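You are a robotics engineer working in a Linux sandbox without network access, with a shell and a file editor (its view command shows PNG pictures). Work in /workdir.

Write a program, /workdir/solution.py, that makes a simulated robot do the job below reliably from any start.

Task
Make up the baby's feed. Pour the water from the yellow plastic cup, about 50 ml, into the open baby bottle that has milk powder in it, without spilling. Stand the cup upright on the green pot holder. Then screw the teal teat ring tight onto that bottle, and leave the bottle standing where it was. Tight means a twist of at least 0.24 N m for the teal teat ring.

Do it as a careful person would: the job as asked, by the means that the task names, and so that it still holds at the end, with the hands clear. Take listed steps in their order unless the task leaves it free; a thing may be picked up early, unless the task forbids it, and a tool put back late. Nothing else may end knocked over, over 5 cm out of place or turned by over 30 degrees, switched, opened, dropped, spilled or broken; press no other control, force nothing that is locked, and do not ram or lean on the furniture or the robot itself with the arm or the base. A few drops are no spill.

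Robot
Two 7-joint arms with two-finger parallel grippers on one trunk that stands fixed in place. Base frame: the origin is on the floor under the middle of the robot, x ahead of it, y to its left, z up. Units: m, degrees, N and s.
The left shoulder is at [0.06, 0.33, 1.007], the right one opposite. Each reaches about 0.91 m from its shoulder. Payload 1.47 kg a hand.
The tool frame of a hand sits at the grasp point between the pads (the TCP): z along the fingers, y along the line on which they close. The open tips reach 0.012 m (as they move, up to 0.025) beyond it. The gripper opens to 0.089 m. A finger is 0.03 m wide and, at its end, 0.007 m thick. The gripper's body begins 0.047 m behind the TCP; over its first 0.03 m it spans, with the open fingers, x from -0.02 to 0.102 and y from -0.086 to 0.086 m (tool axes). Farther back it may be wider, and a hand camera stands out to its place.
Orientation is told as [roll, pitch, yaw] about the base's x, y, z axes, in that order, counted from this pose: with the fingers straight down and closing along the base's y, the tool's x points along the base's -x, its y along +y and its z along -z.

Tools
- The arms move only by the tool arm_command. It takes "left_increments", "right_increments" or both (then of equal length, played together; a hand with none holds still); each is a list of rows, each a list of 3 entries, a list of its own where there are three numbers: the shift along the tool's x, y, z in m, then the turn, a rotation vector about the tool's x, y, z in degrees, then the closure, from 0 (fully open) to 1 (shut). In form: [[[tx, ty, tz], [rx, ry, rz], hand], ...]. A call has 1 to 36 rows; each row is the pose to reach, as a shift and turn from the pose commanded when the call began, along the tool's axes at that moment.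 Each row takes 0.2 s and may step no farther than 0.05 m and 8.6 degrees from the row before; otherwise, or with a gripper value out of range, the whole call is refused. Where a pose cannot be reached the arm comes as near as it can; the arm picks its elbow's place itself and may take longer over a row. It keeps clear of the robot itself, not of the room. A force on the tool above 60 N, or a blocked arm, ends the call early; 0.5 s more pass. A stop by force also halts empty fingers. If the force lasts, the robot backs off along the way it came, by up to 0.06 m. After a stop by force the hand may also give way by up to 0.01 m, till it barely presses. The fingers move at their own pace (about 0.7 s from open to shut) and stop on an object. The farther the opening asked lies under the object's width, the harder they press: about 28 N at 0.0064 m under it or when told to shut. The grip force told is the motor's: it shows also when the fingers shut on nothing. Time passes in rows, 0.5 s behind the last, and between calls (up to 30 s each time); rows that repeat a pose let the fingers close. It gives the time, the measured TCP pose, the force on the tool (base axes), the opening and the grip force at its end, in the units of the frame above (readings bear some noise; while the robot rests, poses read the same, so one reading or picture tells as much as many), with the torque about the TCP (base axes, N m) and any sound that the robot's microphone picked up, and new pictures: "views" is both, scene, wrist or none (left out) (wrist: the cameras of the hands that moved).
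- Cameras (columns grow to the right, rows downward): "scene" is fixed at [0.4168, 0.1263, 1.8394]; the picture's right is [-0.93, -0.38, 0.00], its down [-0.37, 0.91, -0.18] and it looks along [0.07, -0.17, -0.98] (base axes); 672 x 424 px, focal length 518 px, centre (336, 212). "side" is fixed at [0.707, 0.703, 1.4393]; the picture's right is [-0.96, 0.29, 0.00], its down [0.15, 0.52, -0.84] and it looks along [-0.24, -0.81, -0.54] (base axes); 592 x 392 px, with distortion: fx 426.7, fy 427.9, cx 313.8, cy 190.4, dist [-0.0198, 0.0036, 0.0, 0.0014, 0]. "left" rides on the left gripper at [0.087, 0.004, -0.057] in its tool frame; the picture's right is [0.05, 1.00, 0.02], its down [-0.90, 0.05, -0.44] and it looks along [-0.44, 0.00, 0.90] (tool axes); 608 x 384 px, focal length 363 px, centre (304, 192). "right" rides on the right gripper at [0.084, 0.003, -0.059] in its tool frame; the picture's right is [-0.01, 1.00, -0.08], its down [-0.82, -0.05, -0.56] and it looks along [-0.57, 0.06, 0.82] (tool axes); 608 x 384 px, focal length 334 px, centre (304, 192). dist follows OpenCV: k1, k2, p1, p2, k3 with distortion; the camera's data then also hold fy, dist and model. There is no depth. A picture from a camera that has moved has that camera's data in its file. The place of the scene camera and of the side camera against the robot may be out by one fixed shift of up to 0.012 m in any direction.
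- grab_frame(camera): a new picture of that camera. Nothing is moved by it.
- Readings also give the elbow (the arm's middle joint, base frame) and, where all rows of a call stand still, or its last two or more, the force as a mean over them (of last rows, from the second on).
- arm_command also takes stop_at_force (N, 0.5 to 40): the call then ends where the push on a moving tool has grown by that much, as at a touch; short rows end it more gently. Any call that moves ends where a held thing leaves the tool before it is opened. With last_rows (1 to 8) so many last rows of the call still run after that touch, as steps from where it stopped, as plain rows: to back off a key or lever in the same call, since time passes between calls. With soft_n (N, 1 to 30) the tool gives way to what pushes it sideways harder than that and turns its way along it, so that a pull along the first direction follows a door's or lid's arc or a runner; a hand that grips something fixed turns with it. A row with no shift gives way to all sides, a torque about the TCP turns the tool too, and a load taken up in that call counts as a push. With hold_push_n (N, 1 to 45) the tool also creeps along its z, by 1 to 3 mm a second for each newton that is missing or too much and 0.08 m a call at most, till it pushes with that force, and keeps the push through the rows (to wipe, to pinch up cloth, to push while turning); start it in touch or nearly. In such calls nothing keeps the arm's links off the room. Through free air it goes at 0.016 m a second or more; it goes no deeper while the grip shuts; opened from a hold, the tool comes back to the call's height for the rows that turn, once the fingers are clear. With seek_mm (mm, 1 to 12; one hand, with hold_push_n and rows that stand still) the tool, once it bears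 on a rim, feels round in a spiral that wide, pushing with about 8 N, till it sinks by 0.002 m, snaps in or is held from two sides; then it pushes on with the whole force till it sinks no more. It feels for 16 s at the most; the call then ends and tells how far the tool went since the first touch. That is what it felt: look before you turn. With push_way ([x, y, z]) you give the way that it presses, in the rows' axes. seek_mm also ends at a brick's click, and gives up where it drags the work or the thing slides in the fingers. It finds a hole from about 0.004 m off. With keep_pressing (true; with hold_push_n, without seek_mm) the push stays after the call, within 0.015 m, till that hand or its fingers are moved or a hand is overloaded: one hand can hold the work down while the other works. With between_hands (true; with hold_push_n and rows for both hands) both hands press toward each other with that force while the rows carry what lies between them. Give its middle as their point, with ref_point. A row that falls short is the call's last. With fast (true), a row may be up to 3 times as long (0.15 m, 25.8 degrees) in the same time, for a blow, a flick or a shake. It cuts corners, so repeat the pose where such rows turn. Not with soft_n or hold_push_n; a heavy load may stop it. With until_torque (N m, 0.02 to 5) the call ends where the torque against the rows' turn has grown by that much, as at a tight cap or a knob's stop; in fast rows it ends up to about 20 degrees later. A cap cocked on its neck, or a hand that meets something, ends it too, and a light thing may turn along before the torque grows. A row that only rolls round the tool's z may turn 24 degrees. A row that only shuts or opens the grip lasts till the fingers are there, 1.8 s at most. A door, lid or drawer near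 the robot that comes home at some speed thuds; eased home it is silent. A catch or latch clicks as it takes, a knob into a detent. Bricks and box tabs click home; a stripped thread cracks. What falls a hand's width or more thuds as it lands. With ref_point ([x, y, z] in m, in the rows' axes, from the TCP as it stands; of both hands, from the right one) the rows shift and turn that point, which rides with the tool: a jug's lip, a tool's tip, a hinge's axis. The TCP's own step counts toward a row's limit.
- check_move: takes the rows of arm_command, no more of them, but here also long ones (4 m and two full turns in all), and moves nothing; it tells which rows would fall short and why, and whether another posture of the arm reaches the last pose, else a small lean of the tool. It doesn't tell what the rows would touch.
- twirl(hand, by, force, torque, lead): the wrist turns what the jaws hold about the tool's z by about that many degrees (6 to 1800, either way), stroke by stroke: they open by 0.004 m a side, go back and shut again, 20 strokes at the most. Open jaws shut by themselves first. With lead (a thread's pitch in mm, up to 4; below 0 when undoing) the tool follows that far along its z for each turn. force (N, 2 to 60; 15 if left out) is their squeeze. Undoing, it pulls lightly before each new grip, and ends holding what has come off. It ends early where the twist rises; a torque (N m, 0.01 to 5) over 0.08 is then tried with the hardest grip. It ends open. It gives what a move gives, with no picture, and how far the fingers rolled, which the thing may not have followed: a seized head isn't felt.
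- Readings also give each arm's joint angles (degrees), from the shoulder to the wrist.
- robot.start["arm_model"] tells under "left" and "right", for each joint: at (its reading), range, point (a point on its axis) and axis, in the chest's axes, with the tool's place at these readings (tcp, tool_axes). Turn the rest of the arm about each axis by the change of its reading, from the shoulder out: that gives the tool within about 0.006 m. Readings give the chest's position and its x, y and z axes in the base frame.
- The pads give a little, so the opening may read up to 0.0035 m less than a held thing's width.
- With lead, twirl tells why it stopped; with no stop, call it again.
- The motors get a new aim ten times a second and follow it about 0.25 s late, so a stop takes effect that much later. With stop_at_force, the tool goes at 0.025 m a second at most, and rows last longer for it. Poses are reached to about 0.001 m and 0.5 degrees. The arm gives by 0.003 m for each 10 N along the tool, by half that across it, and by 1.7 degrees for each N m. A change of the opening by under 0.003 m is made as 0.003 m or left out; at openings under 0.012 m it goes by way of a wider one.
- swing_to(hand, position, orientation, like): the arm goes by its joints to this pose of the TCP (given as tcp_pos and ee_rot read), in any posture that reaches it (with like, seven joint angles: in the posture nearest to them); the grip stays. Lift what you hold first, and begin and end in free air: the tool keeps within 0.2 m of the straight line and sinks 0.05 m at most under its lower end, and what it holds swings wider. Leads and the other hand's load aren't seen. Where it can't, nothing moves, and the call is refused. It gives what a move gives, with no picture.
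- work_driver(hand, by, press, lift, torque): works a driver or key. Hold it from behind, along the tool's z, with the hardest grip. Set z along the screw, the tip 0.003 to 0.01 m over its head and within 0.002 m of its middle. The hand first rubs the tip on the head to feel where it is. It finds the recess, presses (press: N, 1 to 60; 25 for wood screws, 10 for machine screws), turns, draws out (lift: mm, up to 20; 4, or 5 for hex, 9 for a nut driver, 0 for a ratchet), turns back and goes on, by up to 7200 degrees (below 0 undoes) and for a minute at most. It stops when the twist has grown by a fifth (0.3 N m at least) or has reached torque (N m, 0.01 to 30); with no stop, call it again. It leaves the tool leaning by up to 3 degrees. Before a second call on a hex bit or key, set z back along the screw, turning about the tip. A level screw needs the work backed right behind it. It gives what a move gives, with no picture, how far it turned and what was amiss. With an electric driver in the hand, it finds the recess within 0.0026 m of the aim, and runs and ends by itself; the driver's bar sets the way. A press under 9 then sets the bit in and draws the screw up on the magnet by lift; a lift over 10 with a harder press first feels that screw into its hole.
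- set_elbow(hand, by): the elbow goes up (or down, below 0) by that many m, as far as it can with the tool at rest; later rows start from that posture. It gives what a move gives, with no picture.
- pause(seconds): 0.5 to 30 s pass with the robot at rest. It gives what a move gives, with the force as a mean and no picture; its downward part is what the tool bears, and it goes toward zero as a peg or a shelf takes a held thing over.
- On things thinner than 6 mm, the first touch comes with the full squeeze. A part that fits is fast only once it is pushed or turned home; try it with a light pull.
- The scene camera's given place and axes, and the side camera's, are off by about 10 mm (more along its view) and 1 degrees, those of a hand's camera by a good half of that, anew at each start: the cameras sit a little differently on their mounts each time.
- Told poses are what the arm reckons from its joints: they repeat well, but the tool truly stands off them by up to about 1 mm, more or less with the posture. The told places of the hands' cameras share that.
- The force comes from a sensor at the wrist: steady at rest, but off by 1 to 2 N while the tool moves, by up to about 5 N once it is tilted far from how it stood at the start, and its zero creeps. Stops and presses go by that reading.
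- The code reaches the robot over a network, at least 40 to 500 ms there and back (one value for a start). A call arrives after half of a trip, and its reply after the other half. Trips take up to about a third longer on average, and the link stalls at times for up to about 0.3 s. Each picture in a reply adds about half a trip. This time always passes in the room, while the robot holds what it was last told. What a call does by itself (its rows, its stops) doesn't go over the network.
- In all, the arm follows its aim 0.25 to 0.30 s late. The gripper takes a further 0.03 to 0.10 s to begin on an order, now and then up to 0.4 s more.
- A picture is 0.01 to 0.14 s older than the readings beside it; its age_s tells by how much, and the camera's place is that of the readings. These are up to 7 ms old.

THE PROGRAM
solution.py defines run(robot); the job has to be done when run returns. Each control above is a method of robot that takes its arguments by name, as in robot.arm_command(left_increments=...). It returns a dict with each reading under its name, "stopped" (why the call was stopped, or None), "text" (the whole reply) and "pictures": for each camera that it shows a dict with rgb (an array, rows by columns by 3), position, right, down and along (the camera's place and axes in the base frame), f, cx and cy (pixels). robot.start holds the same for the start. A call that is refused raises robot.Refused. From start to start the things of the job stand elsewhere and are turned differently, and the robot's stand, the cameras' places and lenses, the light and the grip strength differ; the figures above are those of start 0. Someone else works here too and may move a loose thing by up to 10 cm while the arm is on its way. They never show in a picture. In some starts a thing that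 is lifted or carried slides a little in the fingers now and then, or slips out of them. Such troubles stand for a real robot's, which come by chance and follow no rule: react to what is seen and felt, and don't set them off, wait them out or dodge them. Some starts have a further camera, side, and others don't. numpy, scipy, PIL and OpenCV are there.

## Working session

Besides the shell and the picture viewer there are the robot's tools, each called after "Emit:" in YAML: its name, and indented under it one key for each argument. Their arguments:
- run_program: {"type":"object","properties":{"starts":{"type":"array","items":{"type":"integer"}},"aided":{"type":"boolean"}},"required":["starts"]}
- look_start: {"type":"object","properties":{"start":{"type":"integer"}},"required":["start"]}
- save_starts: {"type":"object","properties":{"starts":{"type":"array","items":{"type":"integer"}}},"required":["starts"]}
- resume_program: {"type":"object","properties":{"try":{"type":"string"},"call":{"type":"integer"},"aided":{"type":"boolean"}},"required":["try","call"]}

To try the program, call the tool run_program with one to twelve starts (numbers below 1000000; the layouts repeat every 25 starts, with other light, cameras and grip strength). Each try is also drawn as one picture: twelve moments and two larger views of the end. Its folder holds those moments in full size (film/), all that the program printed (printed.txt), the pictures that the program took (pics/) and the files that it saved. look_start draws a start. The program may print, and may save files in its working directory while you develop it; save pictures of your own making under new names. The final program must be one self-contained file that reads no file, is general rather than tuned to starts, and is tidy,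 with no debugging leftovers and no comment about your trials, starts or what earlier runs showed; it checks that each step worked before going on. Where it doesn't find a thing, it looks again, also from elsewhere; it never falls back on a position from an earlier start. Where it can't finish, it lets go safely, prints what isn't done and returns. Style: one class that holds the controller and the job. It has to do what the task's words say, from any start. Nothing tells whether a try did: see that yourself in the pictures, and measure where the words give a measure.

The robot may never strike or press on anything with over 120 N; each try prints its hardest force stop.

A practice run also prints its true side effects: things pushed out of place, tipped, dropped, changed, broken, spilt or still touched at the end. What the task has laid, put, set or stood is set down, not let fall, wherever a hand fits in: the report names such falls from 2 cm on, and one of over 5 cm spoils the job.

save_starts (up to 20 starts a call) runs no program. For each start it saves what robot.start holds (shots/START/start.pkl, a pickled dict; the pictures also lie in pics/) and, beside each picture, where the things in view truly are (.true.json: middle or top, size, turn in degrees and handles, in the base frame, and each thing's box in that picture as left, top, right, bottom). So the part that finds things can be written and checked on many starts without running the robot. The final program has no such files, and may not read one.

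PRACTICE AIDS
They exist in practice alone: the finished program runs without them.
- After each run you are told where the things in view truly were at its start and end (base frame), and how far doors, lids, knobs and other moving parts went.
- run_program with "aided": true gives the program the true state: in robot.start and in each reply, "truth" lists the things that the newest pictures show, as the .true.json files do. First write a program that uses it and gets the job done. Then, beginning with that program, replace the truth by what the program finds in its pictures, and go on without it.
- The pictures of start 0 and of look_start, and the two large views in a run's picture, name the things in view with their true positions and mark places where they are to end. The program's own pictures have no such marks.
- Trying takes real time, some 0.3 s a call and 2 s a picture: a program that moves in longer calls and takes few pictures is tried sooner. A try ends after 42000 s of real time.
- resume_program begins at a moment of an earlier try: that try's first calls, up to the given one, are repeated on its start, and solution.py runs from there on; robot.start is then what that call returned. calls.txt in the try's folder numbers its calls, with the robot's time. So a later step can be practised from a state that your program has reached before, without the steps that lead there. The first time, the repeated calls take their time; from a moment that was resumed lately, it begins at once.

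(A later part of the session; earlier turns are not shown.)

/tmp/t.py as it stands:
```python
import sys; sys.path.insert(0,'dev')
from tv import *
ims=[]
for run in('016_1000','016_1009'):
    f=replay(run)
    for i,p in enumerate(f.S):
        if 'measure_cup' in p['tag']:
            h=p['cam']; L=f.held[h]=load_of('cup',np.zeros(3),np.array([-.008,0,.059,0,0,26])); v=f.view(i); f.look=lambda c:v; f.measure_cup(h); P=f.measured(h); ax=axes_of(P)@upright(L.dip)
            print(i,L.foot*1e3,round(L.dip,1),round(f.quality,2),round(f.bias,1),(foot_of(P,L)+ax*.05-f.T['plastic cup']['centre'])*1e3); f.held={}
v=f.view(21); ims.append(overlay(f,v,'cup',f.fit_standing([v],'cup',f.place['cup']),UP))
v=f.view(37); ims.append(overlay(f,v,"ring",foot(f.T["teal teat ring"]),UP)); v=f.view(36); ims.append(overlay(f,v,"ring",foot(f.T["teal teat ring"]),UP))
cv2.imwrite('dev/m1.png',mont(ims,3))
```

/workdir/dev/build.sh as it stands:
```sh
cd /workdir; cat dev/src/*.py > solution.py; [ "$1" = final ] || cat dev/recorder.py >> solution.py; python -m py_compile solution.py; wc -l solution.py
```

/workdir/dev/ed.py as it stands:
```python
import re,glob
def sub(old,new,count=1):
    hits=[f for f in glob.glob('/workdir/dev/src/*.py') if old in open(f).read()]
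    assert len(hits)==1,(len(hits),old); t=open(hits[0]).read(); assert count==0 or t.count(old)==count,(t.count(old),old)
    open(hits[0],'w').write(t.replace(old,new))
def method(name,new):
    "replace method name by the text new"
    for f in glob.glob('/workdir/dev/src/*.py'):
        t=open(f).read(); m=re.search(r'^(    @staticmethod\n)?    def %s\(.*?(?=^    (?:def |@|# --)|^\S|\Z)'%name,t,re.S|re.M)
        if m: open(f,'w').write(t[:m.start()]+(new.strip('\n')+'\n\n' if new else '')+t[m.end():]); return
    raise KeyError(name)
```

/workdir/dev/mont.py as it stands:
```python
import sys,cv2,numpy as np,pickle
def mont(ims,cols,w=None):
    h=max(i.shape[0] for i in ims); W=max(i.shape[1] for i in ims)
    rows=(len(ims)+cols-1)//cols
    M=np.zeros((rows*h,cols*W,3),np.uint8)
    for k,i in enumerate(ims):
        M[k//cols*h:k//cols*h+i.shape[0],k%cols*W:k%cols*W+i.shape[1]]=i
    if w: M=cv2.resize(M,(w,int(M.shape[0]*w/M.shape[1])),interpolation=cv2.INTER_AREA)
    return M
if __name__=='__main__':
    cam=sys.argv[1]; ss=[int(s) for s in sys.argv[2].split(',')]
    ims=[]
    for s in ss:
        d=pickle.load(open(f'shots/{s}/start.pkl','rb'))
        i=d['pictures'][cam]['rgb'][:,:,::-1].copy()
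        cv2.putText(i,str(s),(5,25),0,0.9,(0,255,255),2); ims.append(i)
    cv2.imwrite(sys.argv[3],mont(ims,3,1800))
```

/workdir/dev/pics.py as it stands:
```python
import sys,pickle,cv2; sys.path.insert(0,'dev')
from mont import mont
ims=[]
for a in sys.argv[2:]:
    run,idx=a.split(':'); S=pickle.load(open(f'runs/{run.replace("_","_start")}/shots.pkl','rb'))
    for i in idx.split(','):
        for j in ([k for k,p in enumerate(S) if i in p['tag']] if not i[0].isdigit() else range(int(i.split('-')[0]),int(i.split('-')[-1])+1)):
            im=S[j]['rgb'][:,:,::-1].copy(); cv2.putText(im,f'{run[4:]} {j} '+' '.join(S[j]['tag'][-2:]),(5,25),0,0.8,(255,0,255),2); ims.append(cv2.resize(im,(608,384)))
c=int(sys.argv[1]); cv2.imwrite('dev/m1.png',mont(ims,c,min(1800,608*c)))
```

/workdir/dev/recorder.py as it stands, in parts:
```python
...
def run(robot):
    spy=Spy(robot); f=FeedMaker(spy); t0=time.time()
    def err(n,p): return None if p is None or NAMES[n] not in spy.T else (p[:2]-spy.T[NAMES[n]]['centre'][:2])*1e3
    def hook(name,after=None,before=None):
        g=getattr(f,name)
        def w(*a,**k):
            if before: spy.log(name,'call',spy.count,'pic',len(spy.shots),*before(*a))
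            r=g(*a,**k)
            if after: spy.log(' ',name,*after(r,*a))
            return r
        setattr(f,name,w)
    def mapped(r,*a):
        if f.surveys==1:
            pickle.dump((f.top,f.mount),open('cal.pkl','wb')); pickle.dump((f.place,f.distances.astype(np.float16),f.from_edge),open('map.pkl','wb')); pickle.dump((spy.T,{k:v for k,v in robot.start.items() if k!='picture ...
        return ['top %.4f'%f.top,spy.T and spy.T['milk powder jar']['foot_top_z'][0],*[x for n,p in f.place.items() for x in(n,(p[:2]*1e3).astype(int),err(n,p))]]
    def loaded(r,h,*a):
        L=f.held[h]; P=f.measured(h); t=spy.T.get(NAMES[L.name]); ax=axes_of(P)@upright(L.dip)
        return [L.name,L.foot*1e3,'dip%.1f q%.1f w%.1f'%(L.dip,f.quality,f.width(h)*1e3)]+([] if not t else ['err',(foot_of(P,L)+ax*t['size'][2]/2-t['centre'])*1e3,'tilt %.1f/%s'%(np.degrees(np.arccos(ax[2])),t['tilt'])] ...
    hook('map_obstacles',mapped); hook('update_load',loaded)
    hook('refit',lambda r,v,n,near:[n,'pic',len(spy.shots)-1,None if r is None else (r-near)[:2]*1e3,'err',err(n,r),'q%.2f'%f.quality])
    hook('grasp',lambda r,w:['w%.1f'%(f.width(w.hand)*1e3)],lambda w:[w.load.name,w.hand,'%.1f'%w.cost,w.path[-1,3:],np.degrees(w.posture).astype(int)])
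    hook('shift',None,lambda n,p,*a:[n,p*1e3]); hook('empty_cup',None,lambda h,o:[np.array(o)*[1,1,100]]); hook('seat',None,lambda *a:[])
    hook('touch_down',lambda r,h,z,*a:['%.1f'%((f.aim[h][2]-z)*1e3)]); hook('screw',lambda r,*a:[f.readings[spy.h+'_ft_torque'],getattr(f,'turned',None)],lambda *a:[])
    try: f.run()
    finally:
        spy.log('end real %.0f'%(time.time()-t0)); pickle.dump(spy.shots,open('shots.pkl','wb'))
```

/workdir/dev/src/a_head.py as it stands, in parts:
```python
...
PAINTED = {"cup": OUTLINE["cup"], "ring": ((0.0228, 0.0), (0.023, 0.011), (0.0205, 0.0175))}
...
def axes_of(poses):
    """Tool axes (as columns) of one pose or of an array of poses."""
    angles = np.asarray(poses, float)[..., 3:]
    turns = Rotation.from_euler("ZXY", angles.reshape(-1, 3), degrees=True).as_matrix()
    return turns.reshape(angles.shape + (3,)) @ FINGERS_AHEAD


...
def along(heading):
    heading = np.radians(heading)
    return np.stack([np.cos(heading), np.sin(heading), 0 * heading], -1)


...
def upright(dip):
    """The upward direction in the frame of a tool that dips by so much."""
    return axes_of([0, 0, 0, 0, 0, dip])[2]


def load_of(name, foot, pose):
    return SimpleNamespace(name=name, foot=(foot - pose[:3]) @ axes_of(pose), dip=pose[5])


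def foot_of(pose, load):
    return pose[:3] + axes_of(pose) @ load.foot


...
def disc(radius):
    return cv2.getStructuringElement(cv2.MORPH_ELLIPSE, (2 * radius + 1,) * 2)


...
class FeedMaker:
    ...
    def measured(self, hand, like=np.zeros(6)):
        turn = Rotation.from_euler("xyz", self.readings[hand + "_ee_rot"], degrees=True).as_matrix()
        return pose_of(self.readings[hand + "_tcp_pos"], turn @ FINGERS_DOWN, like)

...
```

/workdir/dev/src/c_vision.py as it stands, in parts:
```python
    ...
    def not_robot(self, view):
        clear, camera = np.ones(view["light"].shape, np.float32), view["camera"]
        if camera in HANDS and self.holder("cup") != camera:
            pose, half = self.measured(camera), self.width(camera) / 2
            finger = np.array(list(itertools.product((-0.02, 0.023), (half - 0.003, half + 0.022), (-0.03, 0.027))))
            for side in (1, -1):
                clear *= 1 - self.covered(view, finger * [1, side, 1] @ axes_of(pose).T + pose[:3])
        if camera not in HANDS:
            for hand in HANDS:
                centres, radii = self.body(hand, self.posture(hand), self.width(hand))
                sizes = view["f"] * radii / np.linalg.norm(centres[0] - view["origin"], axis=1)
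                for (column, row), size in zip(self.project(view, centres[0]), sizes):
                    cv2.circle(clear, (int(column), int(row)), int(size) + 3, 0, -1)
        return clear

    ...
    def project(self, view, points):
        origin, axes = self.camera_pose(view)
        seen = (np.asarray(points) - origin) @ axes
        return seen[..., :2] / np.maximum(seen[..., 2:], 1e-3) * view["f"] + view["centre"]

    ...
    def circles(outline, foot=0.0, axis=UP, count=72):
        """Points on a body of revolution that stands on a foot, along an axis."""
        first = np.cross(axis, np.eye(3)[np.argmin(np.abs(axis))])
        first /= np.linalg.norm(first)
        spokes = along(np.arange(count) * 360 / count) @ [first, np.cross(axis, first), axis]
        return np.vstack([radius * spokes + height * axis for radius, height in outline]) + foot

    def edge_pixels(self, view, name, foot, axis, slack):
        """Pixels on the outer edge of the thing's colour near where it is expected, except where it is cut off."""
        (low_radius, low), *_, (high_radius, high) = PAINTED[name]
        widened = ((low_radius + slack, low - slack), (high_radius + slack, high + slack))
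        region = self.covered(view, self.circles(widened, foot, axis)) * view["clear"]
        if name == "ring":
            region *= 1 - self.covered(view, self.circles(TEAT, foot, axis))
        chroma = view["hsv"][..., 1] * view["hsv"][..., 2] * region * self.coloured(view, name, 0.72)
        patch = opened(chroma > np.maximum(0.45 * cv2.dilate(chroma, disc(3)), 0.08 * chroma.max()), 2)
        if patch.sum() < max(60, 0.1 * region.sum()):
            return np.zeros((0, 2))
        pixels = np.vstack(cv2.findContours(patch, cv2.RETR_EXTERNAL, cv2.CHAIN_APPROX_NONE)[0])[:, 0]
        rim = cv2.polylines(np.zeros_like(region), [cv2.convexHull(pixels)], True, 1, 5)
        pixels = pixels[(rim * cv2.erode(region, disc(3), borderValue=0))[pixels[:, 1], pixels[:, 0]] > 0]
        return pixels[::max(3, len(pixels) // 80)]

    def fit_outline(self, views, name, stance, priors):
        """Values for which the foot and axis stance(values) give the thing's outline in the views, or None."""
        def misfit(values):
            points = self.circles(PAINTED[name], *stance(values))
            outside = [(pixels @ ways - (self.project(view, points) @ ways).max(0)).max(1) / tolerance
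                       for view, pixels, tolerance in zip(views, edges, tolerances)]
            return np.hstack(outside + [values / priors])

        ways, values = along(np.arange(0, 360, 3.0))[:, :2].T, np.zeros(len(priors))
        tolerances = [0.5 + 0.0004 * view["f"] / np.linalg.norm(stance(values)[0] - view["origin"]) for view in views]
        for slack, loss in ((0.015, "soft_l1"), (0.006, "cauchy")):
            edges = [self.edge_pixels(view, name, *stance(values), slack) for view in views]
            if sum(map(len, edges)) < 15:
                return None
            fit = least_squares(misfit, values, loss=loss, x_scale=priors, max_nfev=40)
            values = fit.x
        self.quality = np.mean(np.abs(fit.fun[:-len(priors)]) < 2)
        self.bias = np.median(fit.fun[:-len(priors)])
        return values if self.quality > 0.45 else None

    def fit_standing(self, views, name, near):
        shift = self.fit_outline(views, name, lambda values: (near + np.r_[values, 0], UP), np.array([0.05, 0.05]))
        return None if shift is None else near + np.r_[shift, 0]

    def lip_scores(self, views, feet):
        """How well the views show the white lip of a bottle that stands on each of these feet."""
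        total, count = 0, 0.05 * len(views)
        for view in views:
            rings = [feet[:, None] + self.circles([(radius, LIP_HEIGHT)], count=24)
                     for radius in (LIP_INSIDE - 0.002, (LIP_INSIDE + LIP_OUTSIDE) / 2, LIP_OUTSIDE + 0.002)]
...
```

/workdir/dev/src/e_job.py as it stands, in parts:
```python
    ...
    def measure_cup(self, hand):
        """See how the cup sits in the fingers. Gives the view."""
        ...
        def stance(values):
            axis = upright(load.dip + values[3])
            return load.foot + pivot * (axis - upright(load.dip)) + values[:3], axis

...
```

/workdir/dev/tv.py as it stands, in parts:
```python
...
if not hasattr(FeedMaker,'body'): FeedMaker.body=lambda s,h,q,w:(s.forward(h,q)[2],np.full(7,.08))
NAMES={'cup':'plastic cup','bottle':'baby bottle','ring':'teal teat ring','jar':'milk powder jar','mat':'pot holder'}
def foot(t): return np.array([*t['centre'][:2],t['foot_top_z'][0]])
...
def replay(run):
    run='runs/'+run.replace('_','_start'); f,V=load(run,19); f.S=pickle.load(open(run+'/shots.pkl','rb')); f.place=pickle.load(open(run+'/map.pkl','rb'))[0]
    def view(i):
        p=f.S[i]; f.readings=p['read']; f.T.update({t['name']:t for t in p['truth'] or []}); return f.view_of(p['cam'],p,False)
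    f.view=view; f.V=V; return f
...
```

View /workdir/dev/m2.png

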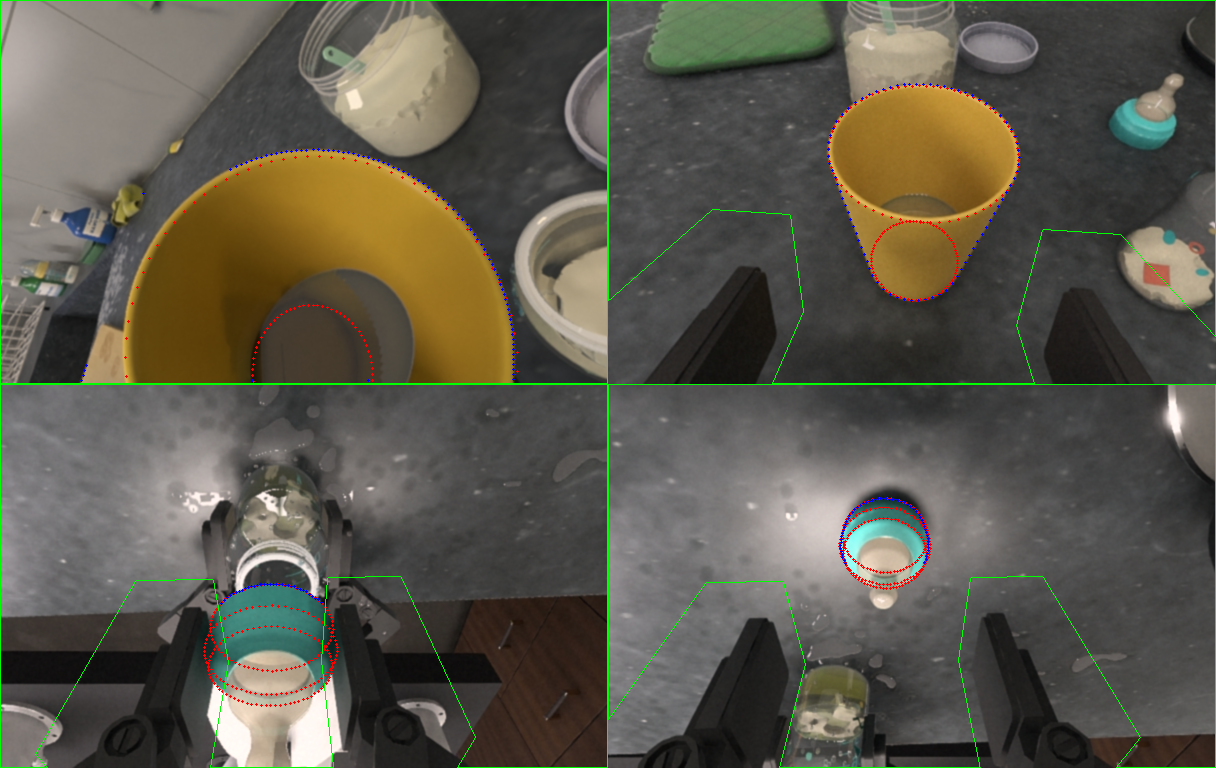

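```bash
cd /workdir; cat > /tmp/e.py <<'E'
import sys; sys.path.insert(0,'dev')
from ed import *
sub('''        rim = cv2.polylines(np.zeros_like(region), [cv2.convexHull(pixels)], True, 1, 5)
        pixels = pixels[(rim * cv2.erode(region, disc(3), borderValue=0))[pixels[:, 1], pixels[:, 0]] > 0]
''','''        columns, rows = pixels.T
        down, right = np.gradient(cv2.GaussianBlur(patch.astype(np.float32), (0, 0), 1.5))
        spokes = pixels - self.project(view, foot + high * axis / 2)
        outer = right[rows, columns] * spokes[:, 0] + down[rows, columns] * spokes[:, 1] < -0.1 * np.hypot(*spokes.T)
        pixels = pixels[outer & (cv2.erode(region, disc(3), borderValue=0)[rows, columns] > 0)]
''')
method('fit_outline','''
    def fit_outline(self, views, name, stance, priors):
        """Values for which the foot and axis stance(values) give the thing's outline in the views, or None."""
        def outside(values):
            points = self.circles(PAINTED[name], *stance(values))
            return np.hstack([(pixels @ ways - (self.project(view, points) @ ways).max(0)).max(1) / tolerance
                              for view, pixels, tolerance in zip(views, edges, tolerances) if len(pixels)])

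        def misfit(values, scale):
            gaps = outside(values) / scale
            return np.r_[gaps / np.sqrt(1 + gaps ** 2 / 4), values / priors]

        def narrowing(values, scales):
            for scale in scales:
                fit = least_squares(misfit, values, args=(scale,), x_scale=priors, max_nfev=25, ftol=1e-5)
                values = fit.x
            return fit

        ways, values = along(np.arange(0, 360, 3.0))[:, :2].T, np.zeros(len(priors))
        tolerances = [0.5 + 0.0004 * view["f"] / np.linalg.norm(stance(values)[0] - view["origin"]) for view in views]
        for slack, schedules in ((0.015, ((1,), (8, 3, 1))), (0.006, ((1,),))):
            edges = [self.edge_pixels(view, name, *stance(values), slack) for view in views]
            if sum(map(len, edges)) < 15:
                return None
            values = min((narrowing(values, scales) for scales in schedules), key=lambda fit: fit.cost).x
        self.quality = np.mean(np.abs(outside(values)) < 2)
        self.bias = np.median(outside(values))
        return values if self.quality > 0.45 else None
''')
sub('''            finger = np.array(list(itertools.product((-0.02, 0.023), (half - 0.003, half + 0.022), (-0.03, 0.027))))
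''','''            tip = 0.033 - 0.38 * half
            finger = np.array(list(itertools.product((-0.019, 0.019), (half - 0.002, half + 0.018), (-0.03, tip))))
''')
E
python /tmp/e.py; python /tmp/t.py; cat > /tmp/t2.py <<'E'
import sys; sys.path.insert(0,'dev')
from tv import *
for run in('016_1000','016_1009'):
    f=replay(run)
    for i,p in enumerate(f.S):
        if 'measure_cup' in p['tag']:
          out=[]
          for dx,dz,dd in((0,.014,5),(0,-.014,-5),(.008,0,0),(-.008,.008,8)):
            h=p['cam']; L=f.held[h]=load_of('cup',np.zeros(3),np.array([-.008+dx,0,.059+dz,0,0,26+dd])); v=f.view(i); f.look=lambda c:v
            try: f.measure_cup(h); P=f.measured(h); ax=axes_of(P)@upright(L.dip); out.append('%.1f/%.0f'%(np.linalg.norm(foot_of(P,L)+ax*.05-f.T['plastic cup']['centre'])*1e3,L.dip))
            except RuntimeError: out.append(None)
          print(i,*out); f.held={}
E
python /tmp/t2.py
```

```text
22 [-47.9  -0.4  34.5] 26.3 0.82 -0.1 [-0.2 -1.1  1.2]
23 [-48.   -0.4  34. ] 26.0 0.74 -0.1 [-0.3 -1.6  1.6]
24 [-48.2   0.2  34.2] 26.0 0.91 -0.0 [-0.4 -2.3  1. ]
24 [-48.1   0.   35.8] 26.9 0.75 -0.1 [-0.1  0.2 -1.1]
25 [-48.5   0.2  34.4] 25.9 0.72 0.0 [-0.1 -0.1 -0.5]
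26 [-48.6  -0.   35.5] 26.6 0.98 -0.0 [-0.2  0.6 -0.7]
27 [-46.7  -0.5  36. ] 26.5 0.85 -0.2 [-0.4  0.4  0.2]
28 [-44.2   0.   33.7] 24.7 0.68 -0.5 [-0.7  0.3 -0. ]
29 [-43.6  -0.1  34.3] 25.4 1.0 -0.0 [-0.2 -0.1 -0.3]
32 [-41.2  -0.   32.8] 24.6 1.0 -0.0 [-0.8  0.  -0.4]
22 1.6/26 1.6/26 1.6/26 1.6/27
23 2.2/26 2.3/26 2.3/26 2.2/26
24 2.6/26 2.5/26 2.5/26 2.6/26
24 1.1/27 1.1/27 1.1/27 1.1/27
25 0.6/26 0.6/26 0.6/26 0.6/26
26 0.9/27 0.9/27 0.9/27 0.9/27
27 0.6/27 0.6/26 0.6/26 0.6/27
28 0.8/25 0.8/25 0.8/25 0.8/25
29 0.4/25 0.4/25 0.4/25 0.4/25
32 0.9/25 1.0/25 0.9/25 0.9/25
```

```bash
cd /workdir; sed -i 's/^    spy=Spy(robot); f=FeedMaker(spy)/    global ATTEMPTS; ATTEMPTS=3\n    spy=Spy(robot); f=FeedMaker(spy)/' dev/recorder.py; sh dev/build.sh
```

```text
1359 solution.py
```

Emit:
run_program:
  starts: [1000,1009,1011,1012,1014,1015]
  aided: true

```text
start 1000: the program ran to its end; ended at 402 s after 197 calls; force stops 0; side effects: none; picture: runs/017_start1000/film.png
truly, at the start (base frame, m): plastic cup middle [0.481, -0.121, 0.904], turned 179.0 degrees; baby bottle middle [0.619, -0.03, 0.9], turned 118.0 degrees; pot holder middle [0.645, 0.214, 0.86], turned 109.0 degrees; teal teat ring middle [0.537, -0.205, 0.881], turned -100.0 degrees
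truly, at the end (base frame, m): plastic cup middle [0.642, 0.206, 0.914], turned -179.0 degrees; baby bottle middle [0.619, -0.031, 0.9], turned 117.0 degrees; pot holder middle [0.645, 0.214, 0.86], turned 109.0 degrees
truly, parts that move: kettle lid turns from 0 (shut) to 80 (open) degrees: -0 at the start, -0 to -0 on the way, -0 at the end; kettle switch turns from 0 (shut) to 12 (open) degrees: 0 at the start, 0 to 0 on the way, 0 at the end; right middle cupboard door turns from 0 (shut) to 92 (open) degrees: 0 at the start, 0 to 0 on the way, 0 at the end
solution.py:1071: UserWarning: Gimbal lock detected. Setting third angle to zero since it is not possible to uniquely determine all angles.
  self.travel(hand, way.entry)
The feed is made up.

start 1009: the program ran to its end; ended at 435 s after 233 calls; force stops 0; side effects: none; picture: runs/017_start1009/film.png
truly, at the start (base frame, m): plastic cup middle [0.519, 0.064, 0.909], turned -69.0 degrees; baby bottle middle [0.812, -0.097, 0.905], turned -67.0 degrees; pot holder middle [0.792, 0.264, 0.864], turned -70.0 degrees; kettle switch middle [0.669, -0.297, 1.047], turned to 0.0 degrees (shut 0.0, open 12.0); teal teat ring middle [0.651, -0.122, 0.886], turned -58.0 degrees
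truly, at the end (base frame, m): plastic cup middle [0.789, 0.262, 0.919], turned -65.0 degrees; baby bottle middle [0.811, -0.098, 0.905], turned -68.0 degrees; pot holder middle [0.794, 0.264, 0.864], turned -70.0 degrees
truly, parts that move: kettle switch turns from 0 (shut) to 12 (open) degrees: 0 at the start, 0 to 0 on the way, 0 at the end; ceiling light switch turns from -7 (shut) to 7 (open) degrees: 7 at the start, 7 to 7 on the way, 7 at the end; sink light switch turns from -7 (shut) to 7 (open) degrees: -7 at the start, -7 to -7 on the way, -7 at the end; right socket switch turns from -7 (shut) to 7 (open) degrees: -7 at the start, -7 to -7 on the way, -7 at the end; left socket switch turns from -7 (shut) to 7 (open) degrees: -7 at the start, -7 to -7 on the way, -7 at the end; kettle lid turns from 0 (shut) to 80 (open) degrees: -0 at the start, -0 to -0 on the way, -0 at the end
The feed is made up.

start 1011: the program ran to its end; ended at 345 s after 183 calls; force stops 0; side effects: none; picture: runs/017_start1011/film.png
truly, at the start (base frame, m): plastic cup middle [0.496, -0.015, 0.89], turned 145.0 degrees; baby bottle middle [0.574, -0.157, 0.886], turned 33.0 degrees; pot holder middle [0.635, 0.223, 0.846], turned -83.0 degrees; teal teat ring middle [0.61, -0.257, 0.867], turned -74.0 degrees; milk powder jar middle [0.675, -0.027, 0.887], turned -55.0 degrees
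truly, at the end (base frame, m): plastic cup middle [0.632, 0.225, 0.901], turned 117.0 degrees; baby bottle middle [0.574, -0.157, 0.886], turned 32.0 degrees; pot holder middle [0.636, 0.223, 0.846], turned -83.0 degrees
truly, parts that move: kettle switch turns from 0 (shut) to 12 (open) degrees: 0 at the start, 0 to 0 on the way, 0 at the end; kettle lid turns from 0 (shut) to 80 (open) degrees: -0 at the start, -0 to -0 on the way, -0 at the end
solution.py:1071: UserWarning: Gimbal lock detected. Setting third angle to zero since it is not possible to uniquely determine all angles.
  self.travel(hand, way.entry)
The feed is made up.

start 1012: the program ran to its end; ended at 385 s after 213 calls; force stops 0; side effects: none; picture: runs/017_start1012/film.png
truly, at the start (base frame, m): plastic cup middle [0.582, 0.034, 0.891], turned -40.0 degrees; baby bottle middle [0.471, -0.149, 0.887], turned 51.0 degrees; pot holder middle [0.645, 0.228, 0.847], turned 10.0 degrees; teal teat ring middle [0.498, -0.219, 0.868], turned -52.0 degrees
truly, at the end (base frame, m): plastic cup middle [0.648, 0.228, 0.901], turned -31.0 degrees; baby bottle middle [0.469, -0.151, 0.887], turned 49.0 degrees; pot holder middle [0.645, 0.228, 0.847], turned 10.0 degrees; kettle switch middle [0.631, -0.491, 1.03], turned to 0.0 degrees (shut 0.0, open 12.0)
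truly, parts that move: kettle switch turns from 0 (shut) to 12 (open) degrees: 0 at the start, 0 to 0 on the way, 0 at the end; sink light switch turns from -7 (shut) to 7 (open) degrees: -7 at the start, -7 to -7 on the way, -7 at the end; left socket switch turns from -7 (shut) to 7 (open) degrees: -7 at the start, -7 to -7 on the way, -7 at the end; right socket switch turns from -7 (shut) to 7 (open) degrees: -7 at the start, -7 to -7 on the way, -7 at the end; kettle lid turns from 0 (shut) to 80 (open) degrees: -0 at the start, -0 to -0 on the way, -0 at the end
Trouble: the ring jams high on the thread
Trouble: not seen standing: bottle
Trouble: not seen standing: bottle
Not done: screwing the ring tight

start 1014: the program ran to its end; ended at 461 s after 233 calls; force stops 0; side effects: none; picture: runs/017_start1014/film.png
truly, at the start (base frame, m): plastic cup middle [0.416, 0.033, 0.903], turned 119.0 degrees; baby bottle middle [0.815, -0.042, 0.899], turned -40.0 degrees; pot holder middle [0.607, 0.288, 0.859], turned 120.0 degrees; teal teat ring middle [0.441, -0.2, 0.88], turned -81.0 degrees
truly, at the end (base frame, m): plastic cup middle [0.608, 0.28, 0.913], turned 108.0 degrees; baby bottle middle [0.815, -0.041, 0.899], turned -39.0 degrees; pot holder middle [0.607, 0.288, 0.859], turned 120.0 degrees
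truly, parts that move: ceiling light switch turns from -7 (shut) to 7 (open) degrees: 7 at the start, 7 to 7 on the way, 7 at the end; sink light switch turns from -7 (shut) to 7 (open) degrees: -7 at the start, -7 to -7 on the way, -7 at the end; left socket switch turns from -7 (shut) to 7 (open) degrees: -7 at the start, -7 to -7 on the way, -7 at the end; right socket switch turns from -7 (shut) to 7 (open) degrees: -7 at the start, -7 to -7 on the way, -7 at the end; kettle lid turns from 0 (shut) to 80 (open) degrees: -0 at the start, -0 to -0 on the way, -0 at the end; kettle switch turns from 0 (shut) to 12 (open) degrees: 0 at the start, 0 to 0 on the way, 0 at the end
The feed is made up.

start 1015: the program ran to its end; ended at 810 s after 391 calls; force stops 0; side effects: none; picture: runs/017_start1015/film.png
truly, at the start (base frame, m): plastic cup middle [0.575, -0.001, 0.901], turned -121.0 degrees; baby bottle middle [0.821, 0.093, 0.897], turned 50.0 degrees; pot holder middle [0.496, 0.326, 0.856], turned 121.0 degrees; kettle switch middle [0.619, -0.33, 1.039], turned to 0.0 degrees (shut 0.0, open 12.0); teal teat ring middle [0.596, -0.179, 0.878], turned -49.0 degrees; kettle lid middle [0.726, -0.337, 1.035], turned to -0.0 degrees (shut 0.0, open 80.0)
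truly, at the end (base frame, m): plastic cup middle [0.495, 0.325, 0.91], turned -85.0 degrees; baby bottle middle [0.822, 0.091, 0.897], turned 47.0 degrees; pot holder middle [0.496, 0.326, 0.856], turned 121.0 degrees
truly, parts that move: kettle switch turns from 0 (shut) to 12 (open) degrees: 0 at the start, 0 to 0 on the way, 0 at the end; kettle lid turns from 0 (shut) to 80 (open) degrees: -0 at the start, -0 to -0 on the way, -0 at the end; left socket switch turns from -7 (shut) to 7 (open) degrees: -7 at the start, -7 to -7 on the way, -7 at the end
Trouble: there is no clear way to pour
Trouble: the ring does not go down over the neck
The feed is made up.
```

```bash
cd /workdir && ls && ls runs | tail -30 && wc -l dev/src/*.py dev/recorder.py
```

```text
__pycache__
dev
pics
runs
shots
solution.py
start0
014_start125
014_start150
014_start175
014_start200
014_start225
014_start25
014_start250
014_start275
014_start50
014_start75
015_start1000
015_start1001
015_start1002
015_start1003
015_start1004
015_start1005
015_start1006
015_start1007
015_start1008
015_start1009
015_start1010
015_start1024
016_start1000
016_start1009
017_start1000
017_start1009
017_start1011
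017_start1012
017_start1014
017_start1015
  213 dev/src/a_head.py
  267 dev/src/b_plan.py
  356 dev/src/c_vision.py
  105 dev/src/d_motion.py
  366 dev/src/e_job.py
   52 dev/recorder.py
 1359 total
```

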